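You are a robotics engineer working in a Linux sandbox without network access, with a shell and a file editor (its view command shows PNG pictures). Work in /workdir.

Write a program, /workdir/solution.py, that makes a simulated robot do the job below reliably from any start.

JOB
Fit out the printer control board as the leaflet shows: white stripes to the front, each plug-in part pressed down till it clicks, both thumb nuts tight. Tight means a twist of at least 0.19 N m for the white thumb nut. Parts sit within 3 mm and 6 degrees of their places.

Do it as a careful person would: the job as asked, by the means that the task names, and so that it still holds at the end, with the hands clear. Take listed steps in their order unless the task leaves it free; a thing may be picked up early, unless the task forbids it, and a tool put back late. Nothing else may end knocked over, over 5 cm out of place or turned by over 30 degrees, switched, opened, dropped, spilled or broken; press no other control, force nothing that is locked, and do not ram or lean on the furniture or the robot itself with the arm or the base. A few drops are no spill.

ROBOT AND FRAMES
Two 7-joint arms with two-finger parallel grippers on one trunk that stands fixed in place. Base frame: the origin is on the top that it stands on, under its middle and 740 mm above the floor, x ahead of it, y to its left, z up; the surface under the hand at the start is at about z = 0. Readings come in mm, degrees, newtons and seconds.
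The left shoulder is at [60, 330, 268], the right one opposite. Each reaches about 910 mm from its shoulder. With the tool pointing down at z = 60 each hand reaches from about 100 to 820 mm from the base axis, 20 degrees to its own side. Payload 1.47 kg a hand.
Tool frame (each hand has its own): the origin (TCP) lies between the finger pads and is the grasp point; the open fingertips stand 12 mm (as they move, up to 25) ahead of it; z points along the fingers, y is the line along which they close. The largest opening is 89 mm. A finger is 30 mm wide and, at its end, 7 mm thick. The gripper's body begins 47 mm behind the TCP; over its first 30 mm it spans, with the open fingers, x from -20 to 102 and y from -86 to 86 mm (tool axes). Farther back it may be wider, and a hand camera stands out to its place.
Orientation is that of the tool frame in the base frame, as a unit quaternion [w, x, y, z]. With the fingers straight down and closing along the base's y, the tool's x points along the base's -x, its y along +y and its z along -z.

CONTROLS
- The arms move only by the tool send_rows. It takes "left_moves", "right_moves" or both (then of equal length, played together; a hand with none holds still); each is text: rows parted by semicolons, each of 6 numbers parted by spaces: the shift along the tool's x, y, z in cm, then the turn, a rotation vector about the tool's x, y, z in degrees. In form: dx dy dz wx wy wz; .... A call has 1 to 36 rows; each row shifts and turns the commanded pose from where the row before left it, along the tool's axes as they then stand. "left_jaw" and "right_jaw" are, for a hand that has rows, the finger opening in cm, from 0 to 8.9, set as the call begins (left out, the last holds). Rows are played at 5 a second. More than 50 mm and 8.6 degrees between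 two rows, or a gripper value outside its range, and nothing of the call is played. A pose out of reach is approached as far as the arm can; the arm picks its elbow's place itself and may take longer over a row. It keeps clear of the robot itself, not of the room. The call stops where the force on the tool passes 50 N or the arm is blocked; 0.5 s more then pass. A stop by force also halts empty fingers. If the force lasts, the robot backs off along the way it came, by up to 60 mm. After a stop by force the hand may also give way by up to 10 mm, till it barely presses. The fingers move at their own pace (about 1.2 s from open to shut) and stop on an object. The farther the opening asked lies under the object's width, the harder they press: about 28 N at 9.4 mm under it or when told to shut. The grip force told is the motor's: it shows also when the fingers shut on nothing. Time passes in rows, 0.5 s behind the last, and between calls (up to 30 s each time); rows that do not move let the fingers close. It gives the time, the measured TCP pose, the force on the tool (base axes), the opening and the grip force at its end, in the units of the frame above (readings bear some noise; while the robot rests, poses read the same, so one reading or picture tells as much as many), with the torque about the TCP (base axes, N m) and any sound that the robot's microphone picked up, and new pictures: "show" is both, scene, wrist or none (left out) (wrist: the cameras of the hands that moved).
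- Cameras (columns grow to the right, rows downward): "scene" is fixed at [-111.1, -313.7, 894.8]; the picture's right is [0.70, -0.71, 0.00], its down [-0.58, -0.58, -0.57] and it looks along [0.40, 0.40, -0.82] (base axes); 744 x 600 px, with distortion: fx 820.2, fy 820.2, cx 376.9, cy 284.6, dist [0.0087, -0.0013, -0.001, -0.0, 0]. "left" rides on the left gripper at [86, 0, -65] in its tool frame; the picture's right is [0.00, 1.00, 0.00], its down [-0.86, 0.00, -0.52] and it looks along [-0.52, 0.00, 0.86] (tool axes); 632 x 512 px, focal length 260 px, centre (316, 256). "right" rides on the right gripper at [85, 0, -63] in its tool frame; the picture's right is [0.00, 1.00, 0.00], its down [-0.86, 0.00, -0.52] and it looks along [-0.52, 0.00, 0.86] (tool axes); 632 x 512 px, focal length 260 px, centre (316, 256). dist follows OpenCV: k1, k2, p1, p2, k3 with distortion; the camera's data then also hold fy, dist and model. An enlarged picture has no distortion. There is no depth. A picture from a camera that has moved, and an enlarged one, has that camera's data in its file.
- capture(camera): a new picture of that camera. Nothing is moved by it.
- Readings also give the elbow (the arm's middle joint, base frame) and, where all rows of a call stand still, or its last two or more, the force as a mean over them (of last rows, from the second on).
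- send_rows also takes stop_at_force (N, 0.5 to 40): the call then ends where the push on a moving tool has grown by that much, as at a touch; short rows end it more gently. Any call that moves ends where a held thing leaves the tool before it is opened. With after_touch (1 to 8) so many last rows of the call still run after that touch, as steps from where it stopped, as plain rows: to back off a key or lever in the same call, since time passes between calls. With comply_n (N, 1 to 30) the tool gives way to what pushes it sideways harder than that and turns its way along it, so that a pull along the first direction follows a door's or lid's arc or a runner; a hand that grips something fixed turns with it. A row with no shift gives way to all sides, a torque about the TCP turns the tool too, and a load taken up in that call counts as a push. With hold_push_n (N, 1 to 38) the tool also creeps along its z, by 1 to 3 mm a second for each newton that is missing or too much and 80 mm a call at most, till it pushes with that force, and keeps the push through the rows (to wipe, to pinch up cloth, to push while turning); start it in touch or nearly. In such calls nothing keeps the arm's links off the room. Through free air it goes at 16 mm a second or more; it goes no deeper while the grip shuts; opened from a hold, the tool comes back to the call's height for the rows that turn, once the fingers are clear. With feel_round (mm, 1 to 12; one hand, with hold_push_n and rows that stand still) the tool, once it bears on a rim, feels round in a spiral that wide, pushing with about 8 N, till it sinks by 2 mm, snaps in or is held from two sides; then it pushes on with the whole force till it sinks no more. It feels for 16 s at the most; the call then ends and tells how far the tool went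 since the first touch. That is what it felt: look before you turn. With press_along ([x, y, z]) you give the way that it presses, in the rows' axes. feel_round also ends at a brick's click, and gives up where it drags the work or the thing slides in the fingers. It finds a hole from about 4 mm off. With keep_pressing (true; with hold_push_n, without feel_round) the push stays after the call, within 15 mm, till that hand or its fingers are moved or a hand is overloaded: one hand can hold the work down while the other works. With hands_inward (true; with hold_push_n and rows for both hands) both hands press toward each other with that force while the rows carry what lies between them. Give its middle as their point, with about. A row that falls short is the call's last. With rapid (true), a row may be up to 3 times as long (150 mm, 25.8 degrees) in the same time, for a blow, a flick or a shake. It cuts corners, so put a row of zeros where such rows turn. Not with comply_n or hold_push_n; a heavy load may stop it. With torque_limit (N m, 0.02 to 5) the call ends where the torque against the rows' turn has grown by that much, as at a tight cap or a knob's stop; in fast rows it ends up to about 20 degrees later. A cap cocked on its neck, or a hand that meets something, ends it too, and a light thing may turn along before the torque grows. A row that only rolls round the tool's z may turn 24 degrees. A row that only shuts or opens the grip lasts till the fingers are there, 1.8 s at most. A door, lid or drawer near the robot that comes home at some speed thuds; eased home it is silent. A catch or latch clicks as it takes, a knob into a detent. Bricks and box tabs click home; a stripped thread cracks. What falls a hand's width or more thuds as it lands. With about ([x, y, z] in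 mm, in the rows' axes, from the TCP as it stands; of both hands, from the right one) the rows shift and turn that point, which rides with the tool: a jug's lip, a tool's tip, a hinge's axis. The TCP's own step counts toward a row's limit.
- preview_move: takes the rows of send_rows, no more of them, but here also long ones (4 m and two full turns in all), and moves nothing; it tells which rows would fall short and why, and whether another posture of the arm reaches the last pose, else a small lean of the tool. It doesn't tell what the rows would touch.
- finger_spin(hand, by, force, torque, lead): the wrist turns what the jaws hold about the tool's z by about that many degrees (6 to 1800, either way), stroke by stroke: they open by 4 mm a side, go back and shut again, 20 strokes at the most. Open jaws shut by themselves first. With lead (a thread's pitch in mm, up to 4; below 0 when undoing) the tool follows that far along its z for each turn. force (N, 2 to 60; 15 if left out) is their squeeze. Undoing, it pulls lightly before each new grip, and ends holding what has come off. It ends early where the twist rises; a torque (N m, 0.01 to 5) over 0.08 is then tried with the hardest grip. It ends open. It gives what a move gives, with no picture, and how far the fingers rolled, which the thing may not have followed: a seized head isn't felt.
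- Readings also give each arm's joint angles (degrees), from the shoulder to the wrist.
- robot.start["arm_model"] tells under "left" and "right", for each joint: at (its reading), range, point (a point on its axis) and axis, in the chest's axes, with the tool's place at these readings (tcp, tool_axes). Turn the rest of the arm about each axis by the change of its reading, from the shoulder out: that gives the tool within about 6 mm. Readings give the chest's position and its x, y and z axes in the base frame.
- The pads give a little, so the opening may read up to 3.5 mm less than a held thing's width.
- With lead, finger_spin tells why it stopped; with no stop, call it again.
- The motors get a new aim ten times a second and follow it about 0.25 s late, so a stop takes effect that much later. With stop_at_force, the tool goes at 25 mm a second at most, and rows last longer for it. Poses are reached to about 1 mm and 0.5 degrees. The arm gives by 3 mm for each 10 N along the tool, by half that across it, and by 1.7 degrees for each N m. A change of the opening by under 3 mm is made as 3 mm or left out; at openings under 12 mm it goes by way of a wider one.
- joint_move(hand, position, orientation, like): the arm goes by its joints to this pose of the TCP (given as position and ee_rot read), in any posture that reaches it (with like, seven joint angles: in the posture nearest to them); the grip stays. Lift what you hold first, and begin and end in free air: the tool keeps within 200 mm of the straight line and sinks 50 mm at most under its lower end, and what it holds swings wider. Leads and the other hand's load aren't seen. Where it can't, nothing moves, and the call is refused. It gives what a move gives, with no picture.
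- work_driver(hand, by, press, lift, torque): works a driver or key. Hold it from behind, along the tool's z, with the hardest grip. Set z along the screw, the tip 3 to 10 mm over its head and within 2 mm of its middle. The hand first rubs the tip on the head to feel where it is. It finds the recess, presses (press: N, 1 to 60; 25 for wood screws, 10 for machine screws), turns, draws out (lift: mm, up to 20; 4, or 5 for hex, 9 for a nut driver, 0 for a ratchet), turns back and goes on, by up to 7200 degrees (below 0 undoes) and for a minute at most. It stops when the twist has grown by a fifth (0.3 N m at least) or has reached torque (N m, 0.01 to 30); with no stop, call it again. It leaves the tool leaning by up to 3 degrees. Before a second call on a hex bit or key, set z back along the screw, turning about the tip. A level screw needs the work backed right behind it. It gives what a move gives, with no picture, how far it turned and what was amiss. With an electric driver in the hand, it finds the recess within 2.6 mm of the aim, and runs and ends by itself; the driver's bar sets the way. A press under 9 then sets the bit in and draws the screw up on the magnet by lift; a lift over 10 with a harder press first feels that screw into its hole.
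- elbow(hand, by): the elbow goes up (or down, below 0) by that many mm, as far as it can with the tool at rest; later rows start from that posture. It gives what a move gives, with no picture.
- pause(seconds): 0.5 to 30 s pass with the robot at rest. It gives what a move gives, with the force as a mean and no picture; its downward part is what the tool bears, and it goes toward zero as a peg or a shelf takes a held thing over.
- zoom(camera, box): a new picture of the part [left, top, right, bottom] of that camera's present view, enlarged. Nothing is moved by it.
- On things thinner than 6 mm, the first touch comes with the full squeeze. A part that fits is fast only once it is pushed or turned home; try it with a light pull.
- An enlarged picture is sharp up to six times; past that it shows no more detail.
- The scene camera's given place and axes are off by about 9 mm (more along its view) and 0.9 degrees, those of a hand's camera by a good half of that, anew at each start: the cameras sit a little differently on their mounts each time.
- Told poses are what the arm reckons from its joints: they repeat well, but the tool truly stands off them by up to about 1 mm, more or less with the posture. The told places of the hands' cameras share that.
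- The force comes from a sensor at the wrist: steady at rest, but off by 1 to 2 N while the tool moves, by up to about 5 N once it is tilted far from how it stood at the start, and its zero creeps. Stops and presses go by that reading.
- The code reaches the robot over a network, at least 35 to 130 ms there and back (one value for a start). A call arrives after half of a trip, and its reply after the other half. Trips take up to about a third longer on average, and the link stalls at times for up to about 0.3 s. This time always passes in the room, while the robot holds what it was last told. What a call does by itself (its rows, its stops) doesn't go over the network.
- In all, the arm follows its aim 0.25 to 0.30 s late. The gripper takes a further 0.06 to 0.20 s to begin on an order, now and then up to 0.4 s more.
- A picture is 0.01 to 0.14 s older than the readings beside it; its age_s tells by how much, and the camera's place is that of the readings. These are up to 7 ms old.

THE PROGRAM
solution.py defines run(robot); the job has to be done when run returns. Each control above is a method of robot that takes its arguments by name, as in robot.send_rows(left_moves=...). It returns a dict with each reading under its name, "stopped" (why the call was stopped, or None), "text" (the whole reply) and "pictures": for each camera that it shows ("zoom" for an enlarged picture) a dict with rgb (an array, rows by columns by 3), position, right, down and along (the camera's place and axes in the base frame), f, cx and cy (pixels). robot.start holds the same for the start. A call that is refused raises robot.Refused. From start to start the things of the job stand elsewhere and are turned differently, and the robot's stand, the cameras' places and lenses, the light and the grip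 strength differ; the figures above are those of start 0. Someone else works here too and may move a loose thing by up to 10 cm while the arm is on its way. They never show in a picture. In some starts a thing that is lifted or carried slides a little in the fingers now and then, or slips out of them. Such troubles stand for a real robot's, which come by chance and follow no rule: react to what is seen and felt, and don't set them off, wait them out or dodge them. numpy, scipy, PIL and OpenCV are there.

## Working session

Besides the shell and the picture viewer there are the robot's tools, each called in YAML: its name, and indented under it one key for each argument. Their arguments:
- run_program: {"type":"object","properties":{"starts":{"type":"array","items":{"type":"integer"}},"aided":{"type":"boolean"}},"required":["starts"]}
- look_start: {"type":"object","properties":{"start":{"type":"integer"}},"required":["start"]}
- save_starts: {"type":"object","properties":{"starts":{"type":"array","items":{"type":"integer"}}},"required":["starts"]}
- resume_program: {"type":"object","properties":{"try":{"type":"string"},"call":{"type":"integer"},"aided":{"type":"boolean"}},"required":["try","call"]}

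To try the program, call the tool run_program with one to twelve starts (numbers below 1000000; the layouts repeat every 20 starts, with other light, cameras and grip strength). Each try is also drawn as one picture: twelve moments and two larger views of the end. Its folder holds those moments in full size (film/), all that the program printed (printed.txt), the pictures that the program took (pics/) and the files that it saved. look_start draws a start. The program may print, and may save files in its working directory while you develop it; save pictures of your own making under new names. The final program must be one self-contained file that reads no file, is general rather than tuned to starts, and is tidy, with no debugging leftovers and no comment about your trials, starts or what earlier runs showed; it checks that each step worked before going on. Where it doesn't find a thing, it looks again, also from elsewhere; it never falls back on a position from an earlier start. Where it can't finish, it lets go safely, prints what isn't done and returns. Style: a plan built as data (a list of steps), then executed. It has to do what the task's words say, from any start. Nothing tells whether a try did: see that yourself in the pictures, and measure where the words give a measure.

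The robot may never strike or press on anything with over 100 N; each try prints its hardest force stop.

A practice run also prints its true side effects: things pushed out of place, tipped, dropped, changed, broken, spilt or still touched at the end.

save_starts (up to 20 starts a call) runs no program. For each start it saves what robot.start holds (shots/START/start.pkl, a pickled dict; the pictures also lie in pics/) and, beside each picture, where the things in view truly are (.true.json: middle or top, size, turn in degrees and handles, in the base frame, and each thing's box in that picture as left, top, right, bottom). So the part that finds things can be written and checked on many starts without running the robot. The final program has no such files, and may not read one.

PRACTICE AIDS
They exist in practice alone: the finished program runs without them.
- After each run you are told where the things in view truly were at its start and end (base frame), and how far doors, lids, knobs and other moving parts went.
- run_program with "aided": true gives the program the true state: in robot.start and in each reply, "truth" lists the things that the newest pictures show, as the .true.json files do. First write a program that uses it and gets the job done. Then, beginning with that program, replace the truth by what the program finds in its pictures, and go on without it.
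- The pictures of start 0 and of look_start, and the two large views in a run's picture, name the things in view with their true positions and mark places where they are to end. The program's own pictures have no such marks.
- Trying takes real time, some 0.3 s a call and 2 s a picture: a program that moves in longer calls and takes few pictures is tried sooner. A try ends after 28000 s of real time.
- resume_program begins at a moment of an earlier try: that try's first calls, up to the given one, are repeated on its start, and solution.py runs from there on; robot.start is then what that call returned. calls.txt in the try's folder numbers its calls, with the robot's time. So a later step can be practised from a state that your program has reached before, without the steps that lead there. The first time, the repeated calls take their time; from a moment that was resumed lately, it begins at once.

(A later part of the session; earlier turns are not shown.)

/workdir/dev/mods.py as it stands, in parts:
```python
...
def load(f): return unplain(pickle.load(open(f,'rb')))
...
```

run_program:
  starts: [53,54,55,56,57,58]

```text
start 53: the program ran to its end; ended at 1712 s after 923 calls; force stops 0; side effects: none; picture: runs/058_start53/film.png
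truly, at the start (base frame, mm): orange fan bridge middle [435.0, -27.0, 8.0], turned -90.0 degrees; green motor driver middle [235.0, -36.0, 7.0], turned 55.0 degrees; green motor driver middle [438.0, 173.0, 7.0], turned -20.0 degrees; green motor driver middle [279.0, 139.0, 7.0], turned 85.0 degrees; purple motor driver middle [234.0, -80.0, 7.0], turned -12.0 degrees; purple motor driver middle [177.0, -59.0, 7.0], turned -85.0 degrees; blue radio module middle [345.0, 230.0, 7.0], turned -103.0 degrees; red fuse middle [388.0, -214.0, 3.0], turned -99.0 degrees; blue fuse middle [122.0, 45.0, 3.0], turned 161.0 degrees; wide terminal block middle [432.0, -211.0, 6.0], turned 124.0 degrees; narrow terminal block middle [368.0, -35.0, 6.0], turned -109.0 degrees; white thumb nut middle [322.0, -175.0, 8.0], turned -164.0 degrees; white thumb nut middle [397.0, -292.0, 8.0], turned -139.0 degrees; teal filament spool middle [315.0, 335.0, 84.0], turned 0.0 degrees; leaflet middle [571.0, -25.0, 133.0], turned -90.0 degrees; white plug holder middle [240.0, -220.0, 5.0], turned -90.0 degrees
truly, at the end (base frame, mm): orange fan bridge middle [325.0, -20.0, 54.0], turned -90.0 degrees; blue radio module middle [278.0, -80.0, 22.0], turned -91.0 degrees; red fuse middle [278.0, 43.0, 24.0], turned 90.0 degrees; blue fuse middle [278.0, 14.0, 24.0], turned 90.0 degrees; wide terminal block middle [278.0, -17.0, 25.0], turned -90.0 degrees; narrow terminal block middle [278.0, -44.0, 25.0], turned -90.0 degrees; white thumb nut middle [325.0, -110.0, 58.0], turned -158.0 degrees; white thumb nut middle [325.0, 70.0, 58.0], turned -129.0 degrees; teal filament spool middle [315.0, 335.0, 84.0], turned 0.0 degrees; black thumb nut middle [240.0, -538.0, 64.0],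 turned -90.0 degrees; small white gear middle [281.0, -600.0, 67.0], turned 0.0 degrees; big white gear middle [240.0, -600.0, 69.0], turned -90.0 degrees; clogged drive shaft middle [255.0, -430.0, 39.0], turned -90.0 degrees; green bearing cover middle [240.0, -600.0, 51.0], turned -90.0 degrees; ball bearing middle [232.0, 435.0, 15.0], turned -90.0 degrees; grey bearing holder middle [295.0, 435.0, 8.0], turned -90.0 degrees
The board is fitted out.

start 54: the program ran to its end; ended at 1795 s after 900 calls; force stops 0; side effects: none; picture: runs/058_start54/film.png
truly, at the start (base frame, mm): orange fan bridge middle [445.0, 212.0, 8.0], turned 92.0 degrees; green motor driver middle [502.0, 273.0, 7.0], turned 39.0 degrees; green motor driver middle [285.0, 184.0, 7.0], turned 88.0 degrees; green motor driver middle [449.0, -49.0, 7.0], turned -157.0 degrees; purple motor driver middle [228.0, 20.0, 7.0], turned 136.0 degrees; purple motor driver middle [245.0, 359.0, 7.0], turned -55.0 degrees; blue radio module middle [368.0, 266.0, 7.0], turned -53.0 degrees; red fuse middle [231.0, -186.0, 3.0], turned 38.0 degrees; blue fuse middle [347.0, -209.0, 3.0], turned 44.0 degrees; wide terminal block middle [221.0, 125.0, 6.0], turned 44.0 degrees; narrow terminal block middle [386.0, -59.0, 6.0], turned 151.0 degrees; white thumb nut middle [470.0, 21.0, 8.0], turned -101.0 degrees; white thumb nut middle [406.0, -179.0, 8.0], turned -62.0 degrees; teal filament spool middle [365.0, 435.0, 84.0], turned 0.0 degrees; white plug holder middle [290.0, -120.0, 5.0], turned -90.0 degrees; grey spool chock middle [365.0, 435.0, 11.0], turned -90.0 degrees
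truly, at the end (base frame, mm): orange fan bridge middle [375.0, 80.0, 54.0], turned 90.0 degrees; blue radio module middle [328.0, 20.0, 22.0], turned -90.0 degrees; red fuse middle [328.0, 143.0, 24.0], turned 90.0 degrees; blue fuse middle [328.0, 114.0, 24.0], turned 90.0 degrees; wide terminal block middle [328.0, 83.0, 25.0], turned -90.0 degrees; narrow terminal block middle [328.0, 56.0, 25.0], turned -90.0 degrees; white thumb nut middle [375.0, 170.0, 58.0], turned -99.0 degrees; white thumb nut middle [375.0, -10.0, 58.0], turned -68.0 degrees; teal filament spool middle [365.0, 435.0, 84.0], turned 0.0 degrees; black thumb nut middle [290.0, -438.0, 64.0], turned -90.0 degrees; small white gear middle [331.0, -500.0, 67.0], turned 0.0 degrees; big white gear middle [290.0, -500.0, 69.0], turned -90.0 degrees; green bearing cover middle [290.0, -500.0, 51.0], turned -90.0 degrees; clogged drive shaft middle [305.0, -330.0, 39.0], turned -90.0 degrees; ball bearing middle [324.0, 535.0, 15.0], turned -90.0 degrees; grey spool chock middle [365.0, 435.0, 11.0], turned -90.0 degrees
The board is fitted out.

start 55: the program ran to its end; ended at 2247 s after 1195 calls; force stops 0; side effects: none; picture: runs/058_start55/film.png
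truly, at the start (base frame, mm): orange fan bridge middle [375.0, -20.0, 8.0], turned -90.0 degrees; green motor driver middle [180.0, 75.0, 7.0], turned 70.0 degrees; green motor driver middle [7.0, 90.0, 7.0], turned 123.0 degrees; green motor driver middle [319.0, 109.0, 7.0], turned -95.0 degrees; purple motor driver middle [323.0, 179.0, 7.0], turned 104.0 degrees; purple motor driver middle [315.0, 254.0, 7.0], turned 57.0 degrees; blue radio module middle [378.0, 245.0, 7.0], turned 168.0 degrees; red fuse middle [267.0, -190.0, 3.0], turned -15.0 degrees; blue fuse middle [137.0, -135.0, 3.0], turned -3.0 degrees; wide terminal block middle [395.0, -170.0, 6.0], turned -48.0 degrees; narrow terminal block middle [262.0, -289.0, 6.0], turned -69.0 degrees; white thumb nut middle [324.0, -157.0, 8.0], turned -82.0 degrees; white thumb nut middle [313.0, -240.0, 8.0], turned -105.0 degrees; teal filament spool middle [265.0, 335.0, 84.0], turned 0.0 degrees; leaflet middle [534.0, -20.0, 133.0], turned -90.0 degrees; grey spool chock middle [265.0, 335.0, 11.0], turned -90.0 degrees
truly, at the end (base frame, mm): orange fan bridge middle [276.0, -19.0, 54.0], turned -90.0 degrees; purple motor driver middle [275.0, -48.0, 27.0], turned -90.0 degrees; purple motor driver middle [275.0, -76.0, 27.0], turned -90.0 degrees; blue radio module middle [228.0, -80.0, 22.0], turned -91.0 degrees; red fuse middle [228.0, 43.0, 24.0], turned -90.0 degrees; blue fuse middle [228.0, 14.0, 24.0], turned -90.0 degrees; wide terminal block middle [228.0, -17.0, 25.0], turned -90.0 degrees; narrow terminal block middle [228.0, -44.0, 25.0], turned -90.0 degrees; white thumb nut middle [275.0, 70.0, 58.0], turned -100.0 degrees; white thumb nut middle [275.0, -110.0, 58.0],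 turned -129.0 degrees; teal filament spool middle [265.0, 335.0, 84.0], turned 0.0 degrees; black thumb nut middle [190.0, -538.0, 64.0], turned -90.0 degrees; small white gear middle [231.0, -600.0, 67.0], turned 0.0 degrees; leaflet middle [484.0, -600.0, 133.0], turned -90.0 degrees; ball bearing middle [308.0, 435.0, 15.0], turned -90.0 degrees; ball bearing middle [266.0, 435.0, 15.0], turned -90.0 degrees
The board is fitted out.

start 56: the program ran to its end; ended at 1437 s after 768 calls; force stops 0; side effects: none; picture: runs/058_start56/film.png
truly, at the start (base frame, mm): orange fan bridge middle [445.0, -11.0, 8.0], turned -94.0 degrees; green motor driver middle [235.0, 47.0, 7.0], turned 29.0 degrees; green motor driver middle [187.0, 184.0, 7.0], turned -113.0 degrees; green motor driver middle [495.0, 121.0, 7.0], turned 151.0 degrees; purple motor driver middle [265.0, 254.0, 7.0], turned 51.0 degrees; purple motor driver middle [240.0, 100.0, 7.0], turned 79.0 degrees; red fuse middle [252.0, -270.0, 3.0], turned -168.0 degrees; blue fuse middle [280.0, -59.0, 3.0], turned 94.0 degrees; wide terminal block middle [177.0, -152.0, 6.0], turned 39.0 degrees; narrow terminal block middle [342.0, -195.0, 6.0], turned -109.0 degrees; white thumb nut middle [367.0, -126.0, 8.0], turned -28.0 degrees; white thumb nut middle [421.0, -208.0, 8.0], turned -86.0 degrees; teal filament spool middle [365.0, 385.0, 84.0], turned 0.0 degrees; grey spool chock middle [365.0, 385.0, 11.0], turned -90.0 degrees; white plug holder middle [290.0, -170.0, 5.0], turned -90.0 degrees; leaflet middle [628.0, -31.0, 133.0], turned -91.0 degrees
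truly, at the end (base frame, mm): orange fan bridge middle [375.0, 31.0, 54.0], turned -90.0 degrees; green motor driver middle [375.0, 86.0, 27.0], turned -90.0 degrees; green motor driver middle [375.0, 58.0, 27.0], turned -90.0 degrees; blue radio module middle [328.0, -30.0, 22.0], turned -90.0 degrees; red fuse middle [328.0, 93.0, 24.0], turned 90.0 degrees; blue fuse middle [328.0, 64.0, 24.0], turned 90.0 degrees; wide terminal block middle [328.0, 33.0, 25.0], turned -89.0 degrees; narrow terminal block middle [328.0, 6.0, 25.0], turned -90.0 degrees; white thumb nut middle [375.0, -60.0, 58.0], turned -38.0 degrees; white thumb nut middle [375.0, 120.0, 58.0], turned -71.0 degrees; teal filament spool middle [365.0, 385.0, 84.0], turned 0.0 degrees; black thumb nut middle [290.0, -488.0, 64.0], turned -90.0 degrees; small white gear middle [331.0, -550.0, 67.0], turned 0.0 degrees; big white gear middle [290.0, -550.0, 69.0], turned -90.0 degrees; green bearing cover middle [290.0, -550.0, 51.0], turned -90.0 degrees; new drive shaft middle [290.0, -550.0, 50.0], turned -90.0 degrees
The board is fitted out.

start 57: the program ran to its end; ended at 1521 s after 809 calls; force stops 0; side effects: none; picture: runs/058_start57/film.png
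truly, at the start (base frame, mm): orange fan bridge middle [470.0, 28.0, 8.0], turned 95.0 degrees; green motor driver middle [240.0, 2.0, 7.0], turned -89.0 degrees; green motor driver middle [231.0, 114.0, 7.0], turned -105.0 degrees; green motor driver middle [157.0, 120.0, 7.0], turned 28.0 degrees; purple motor driver middle [170.0, 37.0, 7.0], turned -44.0 degrees; purple motor driver middle [344.0, 125.0, 7.0], turned -23.0 degrees; blue radio module middle [283.0, 99.0, 7.0], turned 144.0 degrees; red fuse middle [405.0, -416.0, 3.0], turned -68.0 degrees; blue fuse middle [108.0, -193.0, 3.0], turned -69.0 degrees; wide terminal block middle [476.0, -263.0, 6.0], turned 44.0 degrees; narrow terminal block middle [274.0, -61.0, 6.0], turned -62.0 degrees; white thumb nut middle [468.0, -208.0, 8.0], turned 139.0 degrees; white thumb nut middle [399.0, -280.0, 8.0], turned -89.0 degrees; teal filament spool middle [365.0, 285.0, 84.0], turned 0.0 degrees; white plug holder middle [290.0, -270.0, 5.0], turned -90.0 degrees; clogged drive shaft middle [305.0, -480.0, 39.0], turned -90.0 degrees
truly, at the end (base frame, mm): orange fan bridge middle [375.0, -70.0, 54.0], turned 90.0 degrees; green motor driver middle [375.0, -14.0, 27.0], turned -90.0 degrees; green motor driver middle [375.0, -42.0, 27.0], turned -90.0 degrees; green motor driver middle [375.0, -70.0, 27.0], turned -90.0 degrees; purple motor driver middle [375.0, -126.0, 27.0], turned -90.0 degrees; purple motor driver middle [375.0, -98.0, 27.0], turned -90.0 degrees; blue radio module middle [328.0, -130.0, 22.0], turned -90.0 degrees; red fuse middle [328.0, -6.0, 24.0], turned 90.0 degrees; blue fuse middle [328.0, -36.0, 24.0], turned 90.0 degrees; wide terminal block middle [328.0,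 -67.0, 25.0], turned -90.0 degrees; narrow terminal block middle [328.0, -94.0, 25.0], turned -90.0 degrees; white thumb nut middle [375.0, -160.0, 58.0], turned 113.0 degrees; white thumb nut middle [375.0, 20.0, 58.0], turned -70.0 degrees; teal filament spool middle [365.0, 285.0, 84.0], turned 0.0 degrees; black thumb nut middle [290.0, -588.0, 64.0], turned -90.0 degrees; clogged drive shaft middle [305.0, -480.0, 39.0], turned -90.0 degrees
The board is fitted out.

start 58: the program ran to its end; ended at 1497 s after 756 calls; force stops 0; side effects: none; picture: runs/058_start58/film.png
truly, at the start (base frame, mm): orange fan bridge middle [468.0, 124.0, 8.0], turned -86.0 degrees; green motor driver middle [282.0, 179.0, 7.0], turned 97.0 degrees; green motor driver middle [371.0, 308.0, 7.0], turned -25.0 degrees; green motor driver middle [212.0, 127.0, 7.0], turned 57.0 degrees; purple motor driver middle [240.0, 65.0, 7.0], turned 173.0 degrees; purple motor driver middle [440.0, 268.0, 7.0], turned 154.0 degrees; blue radio module middle [142.0, 97.0, 7.0], turned -23.0 degrees; red fuse middle [471.0, -42.0, 3.0], turned -84.0 degrees; blue fuse middle [500.0, -153.0, 3.0], turned -152.0 degrees; wide terminal block middle [367.0, -38.0, 10.0], turned 50.0 degrees; narrow terminal block middle [262.0, 128.0, 6.0], turned 26.0 degrees; white thumb nut middle [371.0, -95.0, 8.0], turned -110.0 degrees; white thumb nut middle [425.0, -159.0, 8.0], turned -81.0 degrees; white plug holder middle [290.0, -120.0, 5.0], turned -90.0 degrees; teal filament spool middle [365.0, 435.0, 84.0], turned 0.0 degrees; leaflet middle [621.0, 103.0, 133.0], turned -89.0 degrees
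truly, at the end (base frame, mm): orange fan bridge middle [375.0, 80.0, 54.0], turned -90.0 degrees; green motor driver middle [375.0, 80.0, 27.0], turned -90.0 degrees; blue radio module middle [328.0, 20.0, 22.0], turned -90.0 degrees; red fuse middle [328.0, 143.0, 24.0], turned 90.0 degrees; blue fuse middle [328.0, 114.0, 24.0], turned 90.0 degrees; wide terminal block middle [328.0, 83.0, 25.0], turned -90.0 degrees; narrow terminal block middle [328.0, 56.0, 25.0], turned -90.0 degrees; white thumb nut middle [375.0, 170.0, 58.0], turned -100.0 degrees; white thumb nut middle [375.0, -10.0, 58.0], turned -98.0 degrees; teal filament spool middle [365.0, 435.0, 84.0], turned 0.0 degrees; black thumb nut middle [290.0, -438.0, 64.0], turned -90.0 degrees; small white gear middle [331.0, -500.0, 67.0], turned 0.0 degrees; big white gear middle [290.0, -500.0, 69.0], turned -90.0 degrees; green bearing cover middle [290.0, -500.0, 51.0], turned -90.0 degrees; clogged drive shaft middle [305.0, -330.0, 39.0], turned -90.0 degrees; ball bearing middle [324.0, 535.0, 15.0], turned -90.0 degrees
The board is fitted out.
```

```bash
cd /workdir; ls runs/058_start54; ls runs/058_start54/film; ls runs/058_start54/pics | tail -8; tail -5 runs/058_start54/calls.txt | cut -c1-300
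```

```text
calls.txt
film
film.png
pics
printed.txt
solution.py
00_0s.png
01_53s.png
02_108s.png
03_150s.png
04_246s.png
05_396s.png
06_622s.png
07_812s.png
08_1001s.png
09_1171s.png
10_1453s.png
11_1795s.png
933_zoom.json
933_zoom.png
934_zoom.json
934_zoom.png
944_zoom.json
944_zoom.png
964_zoom.json
964_zoom.png
896 1789.2 s send_rows
897 1790.4 s send_rows
898 1792.3 s send_rows
899 1792.4 s zoom
900 1794.9 s joint_move
```

View /workdir/runs/058_start54/film.png

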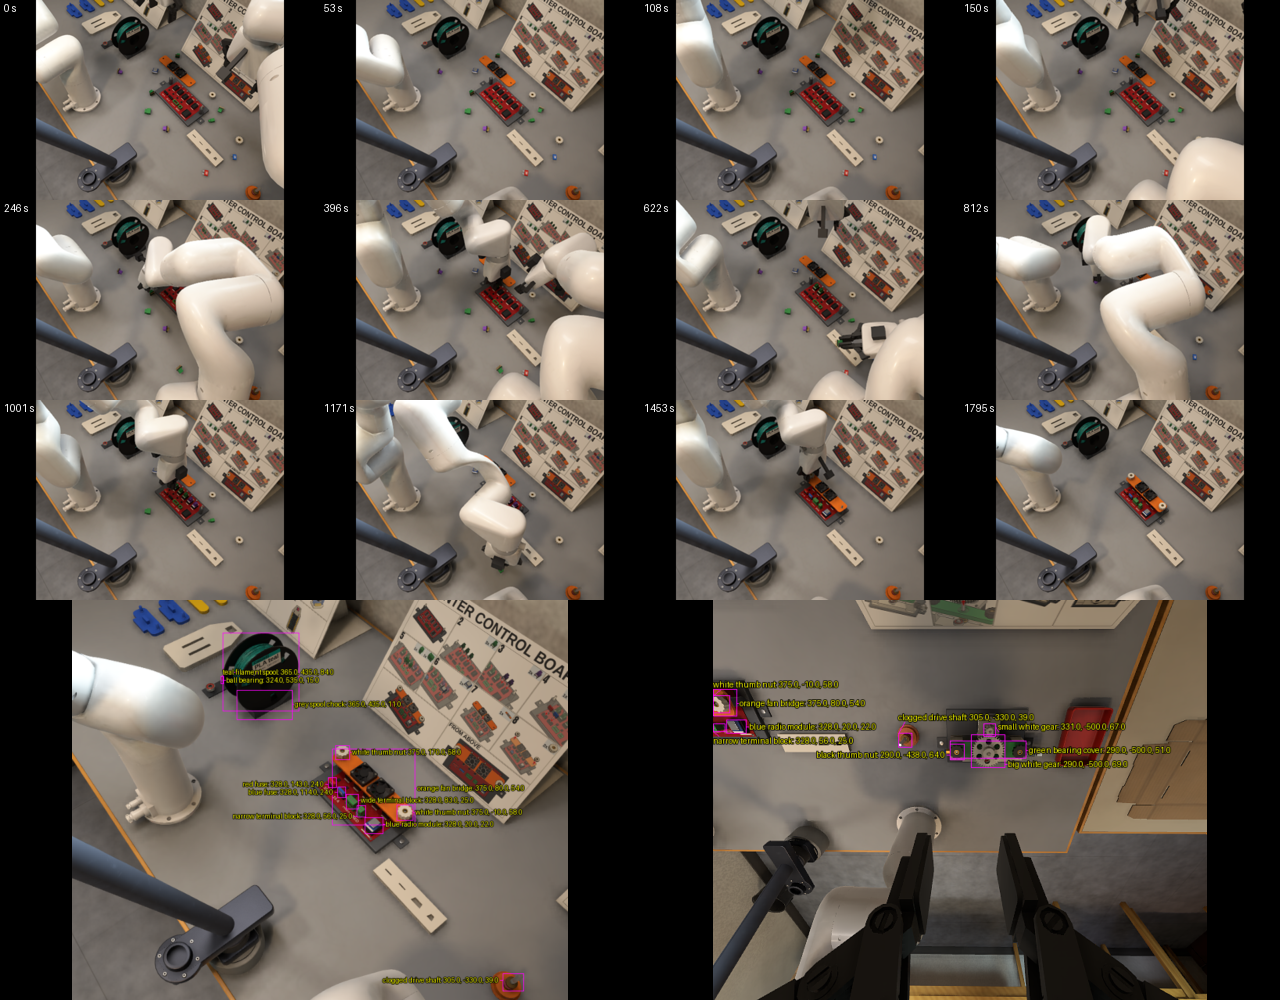

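run_program:
  starts: [59,60,61,62,63,64]

```text
start 59: the program ran to its end; ended at 1530 s after 800 calls; force stops 0; side effects: none; picture: runs/059_start59/film.png
truly, at the start (base frame, mm): orange fan bridge middle [481.0, 54.0, 8.0], turned -93.0 degrees; green motor driver middle [421.0, 54.0, 7.0], turned 101.0 degrees; green motor driver middle [207.0, 174.0, 7.0], turned -156.0 degrees; green motor driver middle [272.0, 124.0, 7.0], turned 29.0 degrees; purple motor driver middle [216.0, 5.0, 7.0], turned 49.0 degrees; purple motor driver middle [162.0, 17.0, 7.0], turned -55.0 degrees; blue radio module middle [438.0, 236.0, 7.0], turned 56.0 degrees; red fuse middle [269.0, 58.0, 3.0], turned -23.0 degrees; blue fuse middle [211.0, 102.0, 3.0], turned -5.0 degrees; wide terminal block middle [168.0, -284.0, 6.0], turned -12.0 degrees; narrow terminal block middle [395.0, -184.0, 6.0], turned -30.0 degrees; white thumb nut middle [467.0, -87.0, 8.0], turned -130.0 degrees; white thumb nut middle [480.0, -152.0, 8.0], turned -113.0 degrees; teal filament spool middle [365.0, 335.0, 84.0], turned 0.0 degrees; white plug holder middle [290.0, -220.0, 5.0], turned -90.0 degrees; leaflet middle [629.0, -64.0, 133.0], turned -89.0 degrees
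truly, at the end (base frame, mm): orange fan bridge middle [375.0, -20.0, 54.0], turned -90.0 degrees; blue radio module middle [328.0, -80.0, 22.0], turned -90.0 degrees; blue fuse middle [328.0, 14.0, 24.0], turned -90.0 degrees; wide terminal block middle [328.0, -17.0, 25.0], turned -90.0 degrees; narrow terminal block middle [328.0, -44.0, 25.0], turned -90.0 degrees; white thumb nut middle [375.0, 70.0, 58.0], turned -128.0 degrees; white thumb nut middle [375.0, -110.0, 58.0], turned -128.0 degrees; teal filament spool middle [365.0, 335.0, 84.0], turned 0.0 degrees; black thumb nut middle [290.0, -538.0, 64.0], turned -90.0 degrees; small white gear middle [331.0, -600.0, 67.0], turned 0.0 degrees; big white gear middle [290.0, -600.0, 69.0], turned -90.0 degrees; clogged drive shaft middle [305.0, -430.0, 39.0], turned -90.0 degrees; green bearing cover middle [290.0, -600.0, 51.0], turned -90.0 degrees; ball bearing middle [324.0, 435.0, 15.0], turned -90.0 degrees; ball bearing middle [366.0, 435.0, 15.0], turned -90.0 degrees; ball bearing middle [282.0, 435.0, 15.0], turned -90.0 degrees
The board is fitted out.

start 60: the program ran to its end; ended at 1334 s after 723 calls; force stops 0; side effects: none; picture: runs/059_start60/film.png
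truly, at the start (base frame, mm): orange fan bridge middle [482.0, -113.0, 8.0], turned 99.0 degrees; green motor driver middle [220.0, 358.0, 7.0], turned 115.0 degrees; green motor driver middle [475.0, 209.0, 7.0], turned -136.0 degrees; green motor driver middle [197.0, 116.0, 7.0], turned 124.0 degrees; purple motor driver middle [229.0, 267.0, 7.0], turned 44.0 degrees; purple motor driver middle [331.0, 261.0, 7.0], turned 2.0 degrees; blue radio module middle [461.0, 279.0, 7.0], turned -16.0 degrees; red fuse middle [232.0, -41.0, 3.0], turned -88.0 degrees; blue fuse middle [180.0, -182.0, 3.0], turned -35.0 degrees; wide terminal block middle [349.0, -211.0, 6.0], turned -106.0 degrees; narrow terminal block middle [289.0, 41.0, 6.0], turned 67.0 degrees; white thumb nut middle [474.0, 40.0, 8.0], turned -113.0 degrees; white thumb nut middle [372.0, -80.0, 8.0], turned -63.0 degrees; teal filament spool middle [365.0, 435.0, 84.0], turned 0.0 degrees; leaflet middle [634.0, 80.0, 133.0], turned -90.0 degrees; white plug holder middle [290.0, -120.0, 5.0], turned -90.0 degrees
truly, at the end (base frame, mm): orange fan bridge middle [375.0, 80.0, 54.0], turned 90.0 degrees; green motor driver middle [375.0, 136.0, 27.0], turned -90.0 degrees; blue radio module middle [328.0, 20.0, 23.0], turned -90.0 degrees; red fuse middle [328.0, 143.0, 24.0], turned 90.0 degrees; blue fuse middle [328.0, 114.0, 24.0], turned 90.0 degrees; wide terminal block middle [328.0, 83.0, 25.0], turned -90.0 degrees; narrow terminal block middle [328.0, 56.0, 25.0], turned -90.0 degrees; white thumb nut middle [375.0, 170.0, 58.0], turned -131.0 degrees; white thumb nut middle [375.0, -10.0, 58.0], turned -69.0 degrees; teal filament spool middle [365.0, 435.0, 84.0], turned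 0.0 degrees; black thumb nut middle [290.0, -438.0, 64.0], turned -90.0 degrees; small white gear middle [331.0, -500.0, 67.0], turned 0.0 degrees; big white gear middle [290.0, -500.0, 69.0], turned -90.0 degrees; green bearing cover middle [290.0, -500.0, 51.0], turned -90.0 degrees; idler bearing middle [268.0, -500.0, 35.0], turned -90.0 degrees; clogged drive shaft middle [305.0, -330.0, 39.0], turned -90.0 degrees
The board is fitted out.

start 61: the program ran to its end; ended at 2426 s after 1278 calls; force stops 0; side effects: none; picture: runs/059_start61/film.png
truly, at the start (base frame, mm): orange fan bridge middle [469.0, -13.0, 8.0], turned -88.0 degrees; green motor driver middle [243.0, 157.0, 7.0], turned 103.0 degrees; green motor driver middle [374.0, 198.0, 9.0], turned 0.0 degrees; green motor driver middle [228.0, 24.0, 7.0], turned 84.0 degrees; purple motor driver middle [202.0, 110.0, 7.0], turned 134.0 degrees; purple motor driver middle [470.0, 191.0, 7.0], turned 54.0 degrees; blue radio module middle [242.0, 265.0, 7.0], turned 31.0 degrees; red fuse middle [367.0, -50.0, 4.0], turned 6.0 degrees; blue fuse middle [459.0, -234.0, 3.0], turned -98.0 degrees; wide terminal block middle [380.0, -256.0, 6.0], turned 167.0 degrees; narrow terminal block middle [410.0, -209.0, 6.0], turned 59.0 degrees; white thumb nut middle [401.0, -98.0, 8.0], turned -85.0 degrees; white thumb nut middle [353.0, -138.0, 8.0], turned -77.0 degrees; leaflet middle [619.0, -7.0, 133.0], turned -87.0 degrees; white plug holder middle [290.0, -120.0, 5.0], turned -90.0 degrees; clogged drive shaft middle [305.0, -330.0, 39.0], turned -90.0 degrees
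truly, at the end (base frame, mm): orange fan bridge middle [375.0, 80.0, 54.0], turned -90.0 degrees; green motor driver middle [375.0, 108.0, 27.0], turned -90.0 degrees; green motor driver middle [375.0, 80.0, 27.0], turned -90.0 degrees; green motor driver middle [375.0, 136.0, 27.0], turned -90.0 degrees; purple motor driver middle [375.0, 24.0, 27.0], turned -90.0 degrees; purple motor driver middle [375.0, 52.0, 27.0], turned -90.0 degrees; blue radio module middle [328.0, 20.0, 22.0], turned -90.0 degrees; red fuse middle [328.0, 143.0, 24.0], turned 91.0 degrees; blue fuse middle [328.0, 113.0, 24.0], turned -90.0 degrees; wide terminal block middle [328.0, 83.0, 25.0], turned -90.0 degrees; narrow terminal block middle [328.0, 56.0, 25.0], turned -90.0 degrees; white thumb nut middle [375.0, 170.0, 58.0], turned -71.0 degrees; white thumb nut middle [375.0, -10.0, 58.0], turned -98.0 degrees; teal filament spool middle [365.0, 435.0, 84.0], turned 0.0 degrees; black thumb nut middle [290.0, -438.0, 64.0], turned -90.0 degrees; small white gear middle [331.0, -500.0, 67.0], turned 0.0 degrees
The board is fitted out.

start 62: the program ran to its end; ended at 1589 s after 847 calls; force stops 0; side effects: none; picture: runs/059_start62/film.png
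truly, at the start (base frame, mm): orange fan bridge middle [425.0, -70.0, 8.0], turned -90.0 degrees; green motor driver middle [462.0, 207.0, 7.0], turned 148.0 degrees; green motor driver middle [164.0, 40.0, 7.0], turned 7.0 degrees; green motor driver middle [373.0, -41.0, 7.0], turned 85.0 degrees; purple motor driver middle [262.0, 148.0, 7.0], turned 103.0 degrees; purple motor driver middle [260.0, 53.0, 7.0], turned 116.0 degrees; blue radio module middle [388.0, 119.0, 7.0], turned -52.0 degrees; red fuse middle [179.0, -300.0, 3.0], turned -83.0 degrees; blue fuse middle [377.0, -141.0, 3.0], turned 58.0 degrees; wide terminal block middle [159.0, -115.0, 6.0], turned -164.0 degrees; narrow terminal block middle [223.0, -154.0, 6.0], turned 27.0 degrees; white thumb nut middle [413.0, -209.0, 8.0], turned 45.0 degrees; white thumb nut middle [359.0, -362.0, 8.0], turned 81.0 degrees; leaflet middle [584.0, -70.0, 133.0], turned -90.0 degrees; teal filament spool middle [315.0, 285.0, 84.0], turned 0.0 degrees; white plug holder middle [240.0, -270.0, 5.0], turned -90.0 degrees
truly, at the end (base frame, mm): orange fan bridge middle [325.0, -70.0, 54.0], turned -90.0 degrees; green motor driver middle [325.0, -70.0, 27.0], turned -90.0 degrees; purple motor driver middle [325.0, -98.0, 27.0], turned -90.0 degrees; purple motor driver middle [325.0, -126.0, 27.0], turned -90.0 degrees; blue radio module middle [278.0, -130.0, 22.0], turned -89.0 degrees; red fuse middle [278.0, -6.0, 24.0], turned 90.0 degrees; blue fuse middle [278.0, -36.0, 24.0], turned 90.0 degrees; wide terminal block middle [278.0, -67.0, 25.0], turned -90.0 degrees; narrow terminal block middle [278.0, -94.0, 25.0], turned -90.0 degrees; white thumb nut middle [325.0, -160.0, 58.0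], turned 52.0 degrees; white thumb nut middle [325.0, 20.0, 58.0], turned 112.0 degrees; teal filament spool middle [315.0, 285.0, 84.0], turned 0.0 degrees; black thumb nut middle [240.0, -588.0, 64.0], turned -90.0 degrees; clogged drive shaft middle [255.0, -480.0, 39.0], turned -90.0 degrees; ball bearing middle [316.0, 385.0, 15.0], turned -90.0 degrees; ball bearing middle [358.0, 385.0, 15.0], turned -90.0 degrees
The board is fitted out.

start 63: the program ran to its end; ended at 1413 s after 785 calls; force stops 0; side effects: none; picture: runs/059_start63/film.png
truly, at the start (base frame, mm): orange fan bridge middle [476.0, 59.0, 8.0], turned -79.0 degrees; green motor driver middle [252.0, 32.0, 7.0], turned -168.0 degrees; green motor driver middle [498.0, 279.0, 7.0], turned 67.0 degrees; green motor driver middle [249.0, 246.0, 7.0], turned 155.0 degrees; purple motor driver middle [389.0, 167.0, 7.0], turned 15.0 degrees; purple motor driver middle [459.0, -148.0, 7.0], turned 95.0 degrees; blue radio module middle [122.0, 41.0, 7.0], turned 9.0 degrees; red fuse middle [271.0, 107.0, 3.0], turned 94.0 degrees; blue fuse middle [500.0, -97.0, 3.0], turned 104.0 degrees; wide terminal block middle [176.0, 16.0, 6.0], turned -78.0 degrees; narrow terminal block middle [519.0, -319.0, 6.0], turned -140.0 degrees; white thumb nut middle [387.0, -180.0, 8.0], turned -54.0 degrees; white thumb nut middle [380.0, -289.0, 8.0], turned -84.0 degrees; teal filament spool middle [365.0, 335.0, 84.0], turned 0.0 degrees; grey spool chock middle [365.0, 335.0, 11.0], turned -90.0 degrees; white plug holder middle [290.0, -220.0, 5.0], turned -90.0 degrees
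truly, at the end (base frame, mm): orange fan bridge middle [375.0, -20.0, 54.0], turned -90.0 degrees; green motor driver middle [375.0, 8.0, 27.0], turned -90.0 degrees; green motor driver middle [375.0, -20.0, 27.0], turned -90.0 degrees; green motor driver middle [375.0, 36.0, 27.0], turned -90.0 degrees; blue radio module middle [328.0, -80.0, 22.0], turned -90.0 degrees; red fuse middle [328.0, 43.0, 24.0], turned 90.0 degrees; blue fuse middle [328.0, 14.0, 24.0], turned 90.0 degrees; wide terminal block middle [328.0, -17.0, 25.0], turned -90.0 degrees; narrow terminal block middle [328.0, -44.0, 25.0], turned -90.0 degrees; white thumb nut middle [375.0, 70.0, 58.0], turned -40.0 degrees; white thumb nut middle [375.0, -110.0, 58.0], turned -98.0 degrees; teal filament spool middle [365.0, 335.0, 84.0], turned 0.0 degrees; black thumb nut middle [290.0, -538.0, 64.0], turned -90.0 degrees; small white gear middle [331.0, -600.0, 67.0], turned 0.0 degrees; big white gear middle [290.0, -600.0, 69.0], turned -90.0 degrees; clogged drive shaft middle [305.0, -430.0, 39.0], turned -90.0 degrees
The board is fitted out.

start 64: the program ran to its end; ended at 1964 s after 1061 calls; force stops 0; side effects: none; picture: runs/059_start64/film.png
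truly, at the start (base frame, mm): orange fan bridge middle [427.0, -14.0, 8.0], turned -89.0 degrees; green motor driver middle [215.0, 229.0, 7.0], turned 81.0 degrees; green motor driver middle [151.0, 320.0, 7.0], turned 166.0 degrees; green motor driver middle [197.0, 412.0, 7.0], turned 125.0 degrees; purple motor driver middle [235.0, 142.0, 8.0], turned 48.0 degrees; purple motor driver middle [273.0, 332.0, 7.0], turned 3.0 degrees; blue radio module middle [417.0, 263.0, 7.0], turned 129.0 degrees; red fuse middle [140.0, -88.0, 3.0], turned -29.0 degrees; blue fuse middle [177.0, -159.0, 3.0], turned 103.0 degrees; wide terminal block middle [125.0, 83.0, 6.0], turned 162.0 degrees; narrow terminal block middle [212.0, -10.0, 6.0], turned 60.0 degrees; white thumb nut middle [330.0, -103.0, 8.0], turned 11.0 degrees; white thumb nut middle [426.0, -174.0, 8.0], turned -86.0 degrees; teal filament spool middle [315.0, 435.0, 84.0], turned 0.0 degrees; grey spool chock middle [315.0, 435.0, 11.0], turned -90.0 degrees; leaflet middle [584.0, 80.0, 133.0], turned -90.0 degrees
truly, at the end (base frame, mm): orange fan bridge middle [325.0, 80.0, 54.0], turned -90.0 degrees; purple motor driver middle [325.0, 52.0, 27.0], turned -90.0 degrees; blue radio module middle [278.0, 20.0, 23.0], turned -91.0 degrees; red fuse middle [278.0, 143.0, 24.0], turned 90.0 degrees; blue fuse middle [278.0, 114.0, 24.0], turned 90.0 degrees; wide terminal block middle [278.0, 83.0, 25.0], turned -90.0 degrees; narrow terminal block middle [278.0, 56.0, 25.0], turned -90.0 degrees; white thumb nut middle [325.0, 170.0, 58.0], turned 19.0 degrees; white thumb nut middle [325.0, -10.0, 58.0], turned -67.0 degrees; teal filament spool middle [315.0, 435.0, 84.0], turned 0.0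 degrees; small white gear middle [281.0, -500.0, 67.0], turned 0.0 degrees; black thumb nut middle [240.0, -438.0, 64.0], turned -90.0 degrees; big white gear middle [240.0, -500.0, 69.0], turned -90.0 degrees; green bearing cover middle [240.0, -500.0, 51.0], turned -90.0 degrees; leaflet middle [534.0, -500.0, 133.0], turned -90.0 degrees; grey spool chock middle [315.0, 435.0, 11.0], turned -90.0 degrees
The board is fitted out.
```

```bash
cd /workdir; cat runs/058_start54/pics/964_zoom.json | cut -c1-600; ls runs/058_start54/pics | sed 's/^[0-9]*_//' | sort | uniq -c
```

```text
{"position": [443.9, 40.8, 208.6], "right": [0.5887, -0.8083, -0.0025], "down": [-0.6914, -0.5052, 0.5165], "along": [-0.4187, -0.3023, -0.8564], "f": 1201.5, "cx": 281.4, "cy": 269.8, "age_s": 0.105}
     27 left.json
     27 left.png
     23 right.json
     23 right.png
      1 scene.json
      1 scene.png
    203 zoom.json
    203 zoom.png
```

```bash
cd /workdir; cat > /tmp/chk.py <<'EOF'
import glob, json, sys, cv2, numpy as np
# bridge middle at the end (x, y) per try
ends={'058_start53':(325,-20),'058_start54':(375,80),'058_start55':(275,-20),'058_start56':(375,30),'058_start57':(375,-70),'058_start58':(375,80),
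'059_start59':(375,-20),'059_start60':(375,80),'059_start61':(375,80),'059_start62':(325,-70),'059_start63':(375,-20),'059_start64':(325,80)}
def proj(c,p):
    d=np.asarray(p,float)-c['position']; z=d@c['along']
    return np.stack([c['cx']+c['f']*(d@c['right'])/z, c['cy']+c['f']*(d@c['down'])/z],-1), z
tiles=[]
for d,(bx,by) in ends.items():
    best=None
    for j in sorted(glob.glob(f'runs/{d}/pics/*.json'),key=lambda s:int(s.split('/')[-1].split('_')[0])):
        c=json.load(open(j)); 
        if 'scene' in j: continue
        pts=np.array([(bx+2,by-28*(i-2),36.5) for i in range(5)])
        px,z=proj(c,pts)
        if z.min()<20: continue
        im=cv2.imread(j[:-4]+'png'); h,w=im.shape[:2]
        if not ((px>4).all() and (px[:,0]<w-4).all() and (px[:,1]<h-4).all()): continue
        col=np.array([im[int(v)-1:int(v)+2,int(u)-1:int(u)+2].reshape(-1,3).mean(0) for u,v in px])+10
        ok=(col[:3,1]>1.15*col[:3,2]).all() and (col[3:,0]>1.15*col[3:,1]).all()
        s=c['f']/z.mean()
        if ok and (best is None or s>=best[0]*0.9): best=(s,j,c,im)
    if best is None: print(d,'none'); tiles.append(np.zeros((240,420,3),'u1')); continue
    s,j,c,im=best; print(d,j.split('/')[-1],round(s,2))
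    gy,gx=np.meshgrid(np.linspace(by+91,by-91,420),np.linspace(bx+32,bx-72,240))
    px,_=proj(c,np.stack([gx,gy,np.full_like(gx,24)],-1))
    t=cv2.remap(im,px.astype('f4'),None,cv2.INTER_CUBIC); t=(255*(t/255)**0.75).astype('u1')
    cv2.putText(t,d[-2:],(4,18),0,0.6,(0,255,255),2); tiles.append(t)
cv2.imwrite('view/chk.png',np.vstack([np.hstack(tiles[i:i+3]) for i in range(0,12,3)]))
EOF
python3 /tmp/chk.py
```

```text
058_start53 831_zoom.json 2.14
058_start54 725_left.json 0.93
058_start55 1142_zoom.json 2.19
058_start56 none
058_start57 731_left.json 1.05
058_start58 548_left.json 0.88
059_start59 633_right.json 1.32
059_start60 547_left.json 2.72
059_start61 1229_zoom.json 1.87
059_start62 798_zoom.json 1.77
059_start63 620_right.json 0.97
059_start64 991_zoom.json 2.19
```

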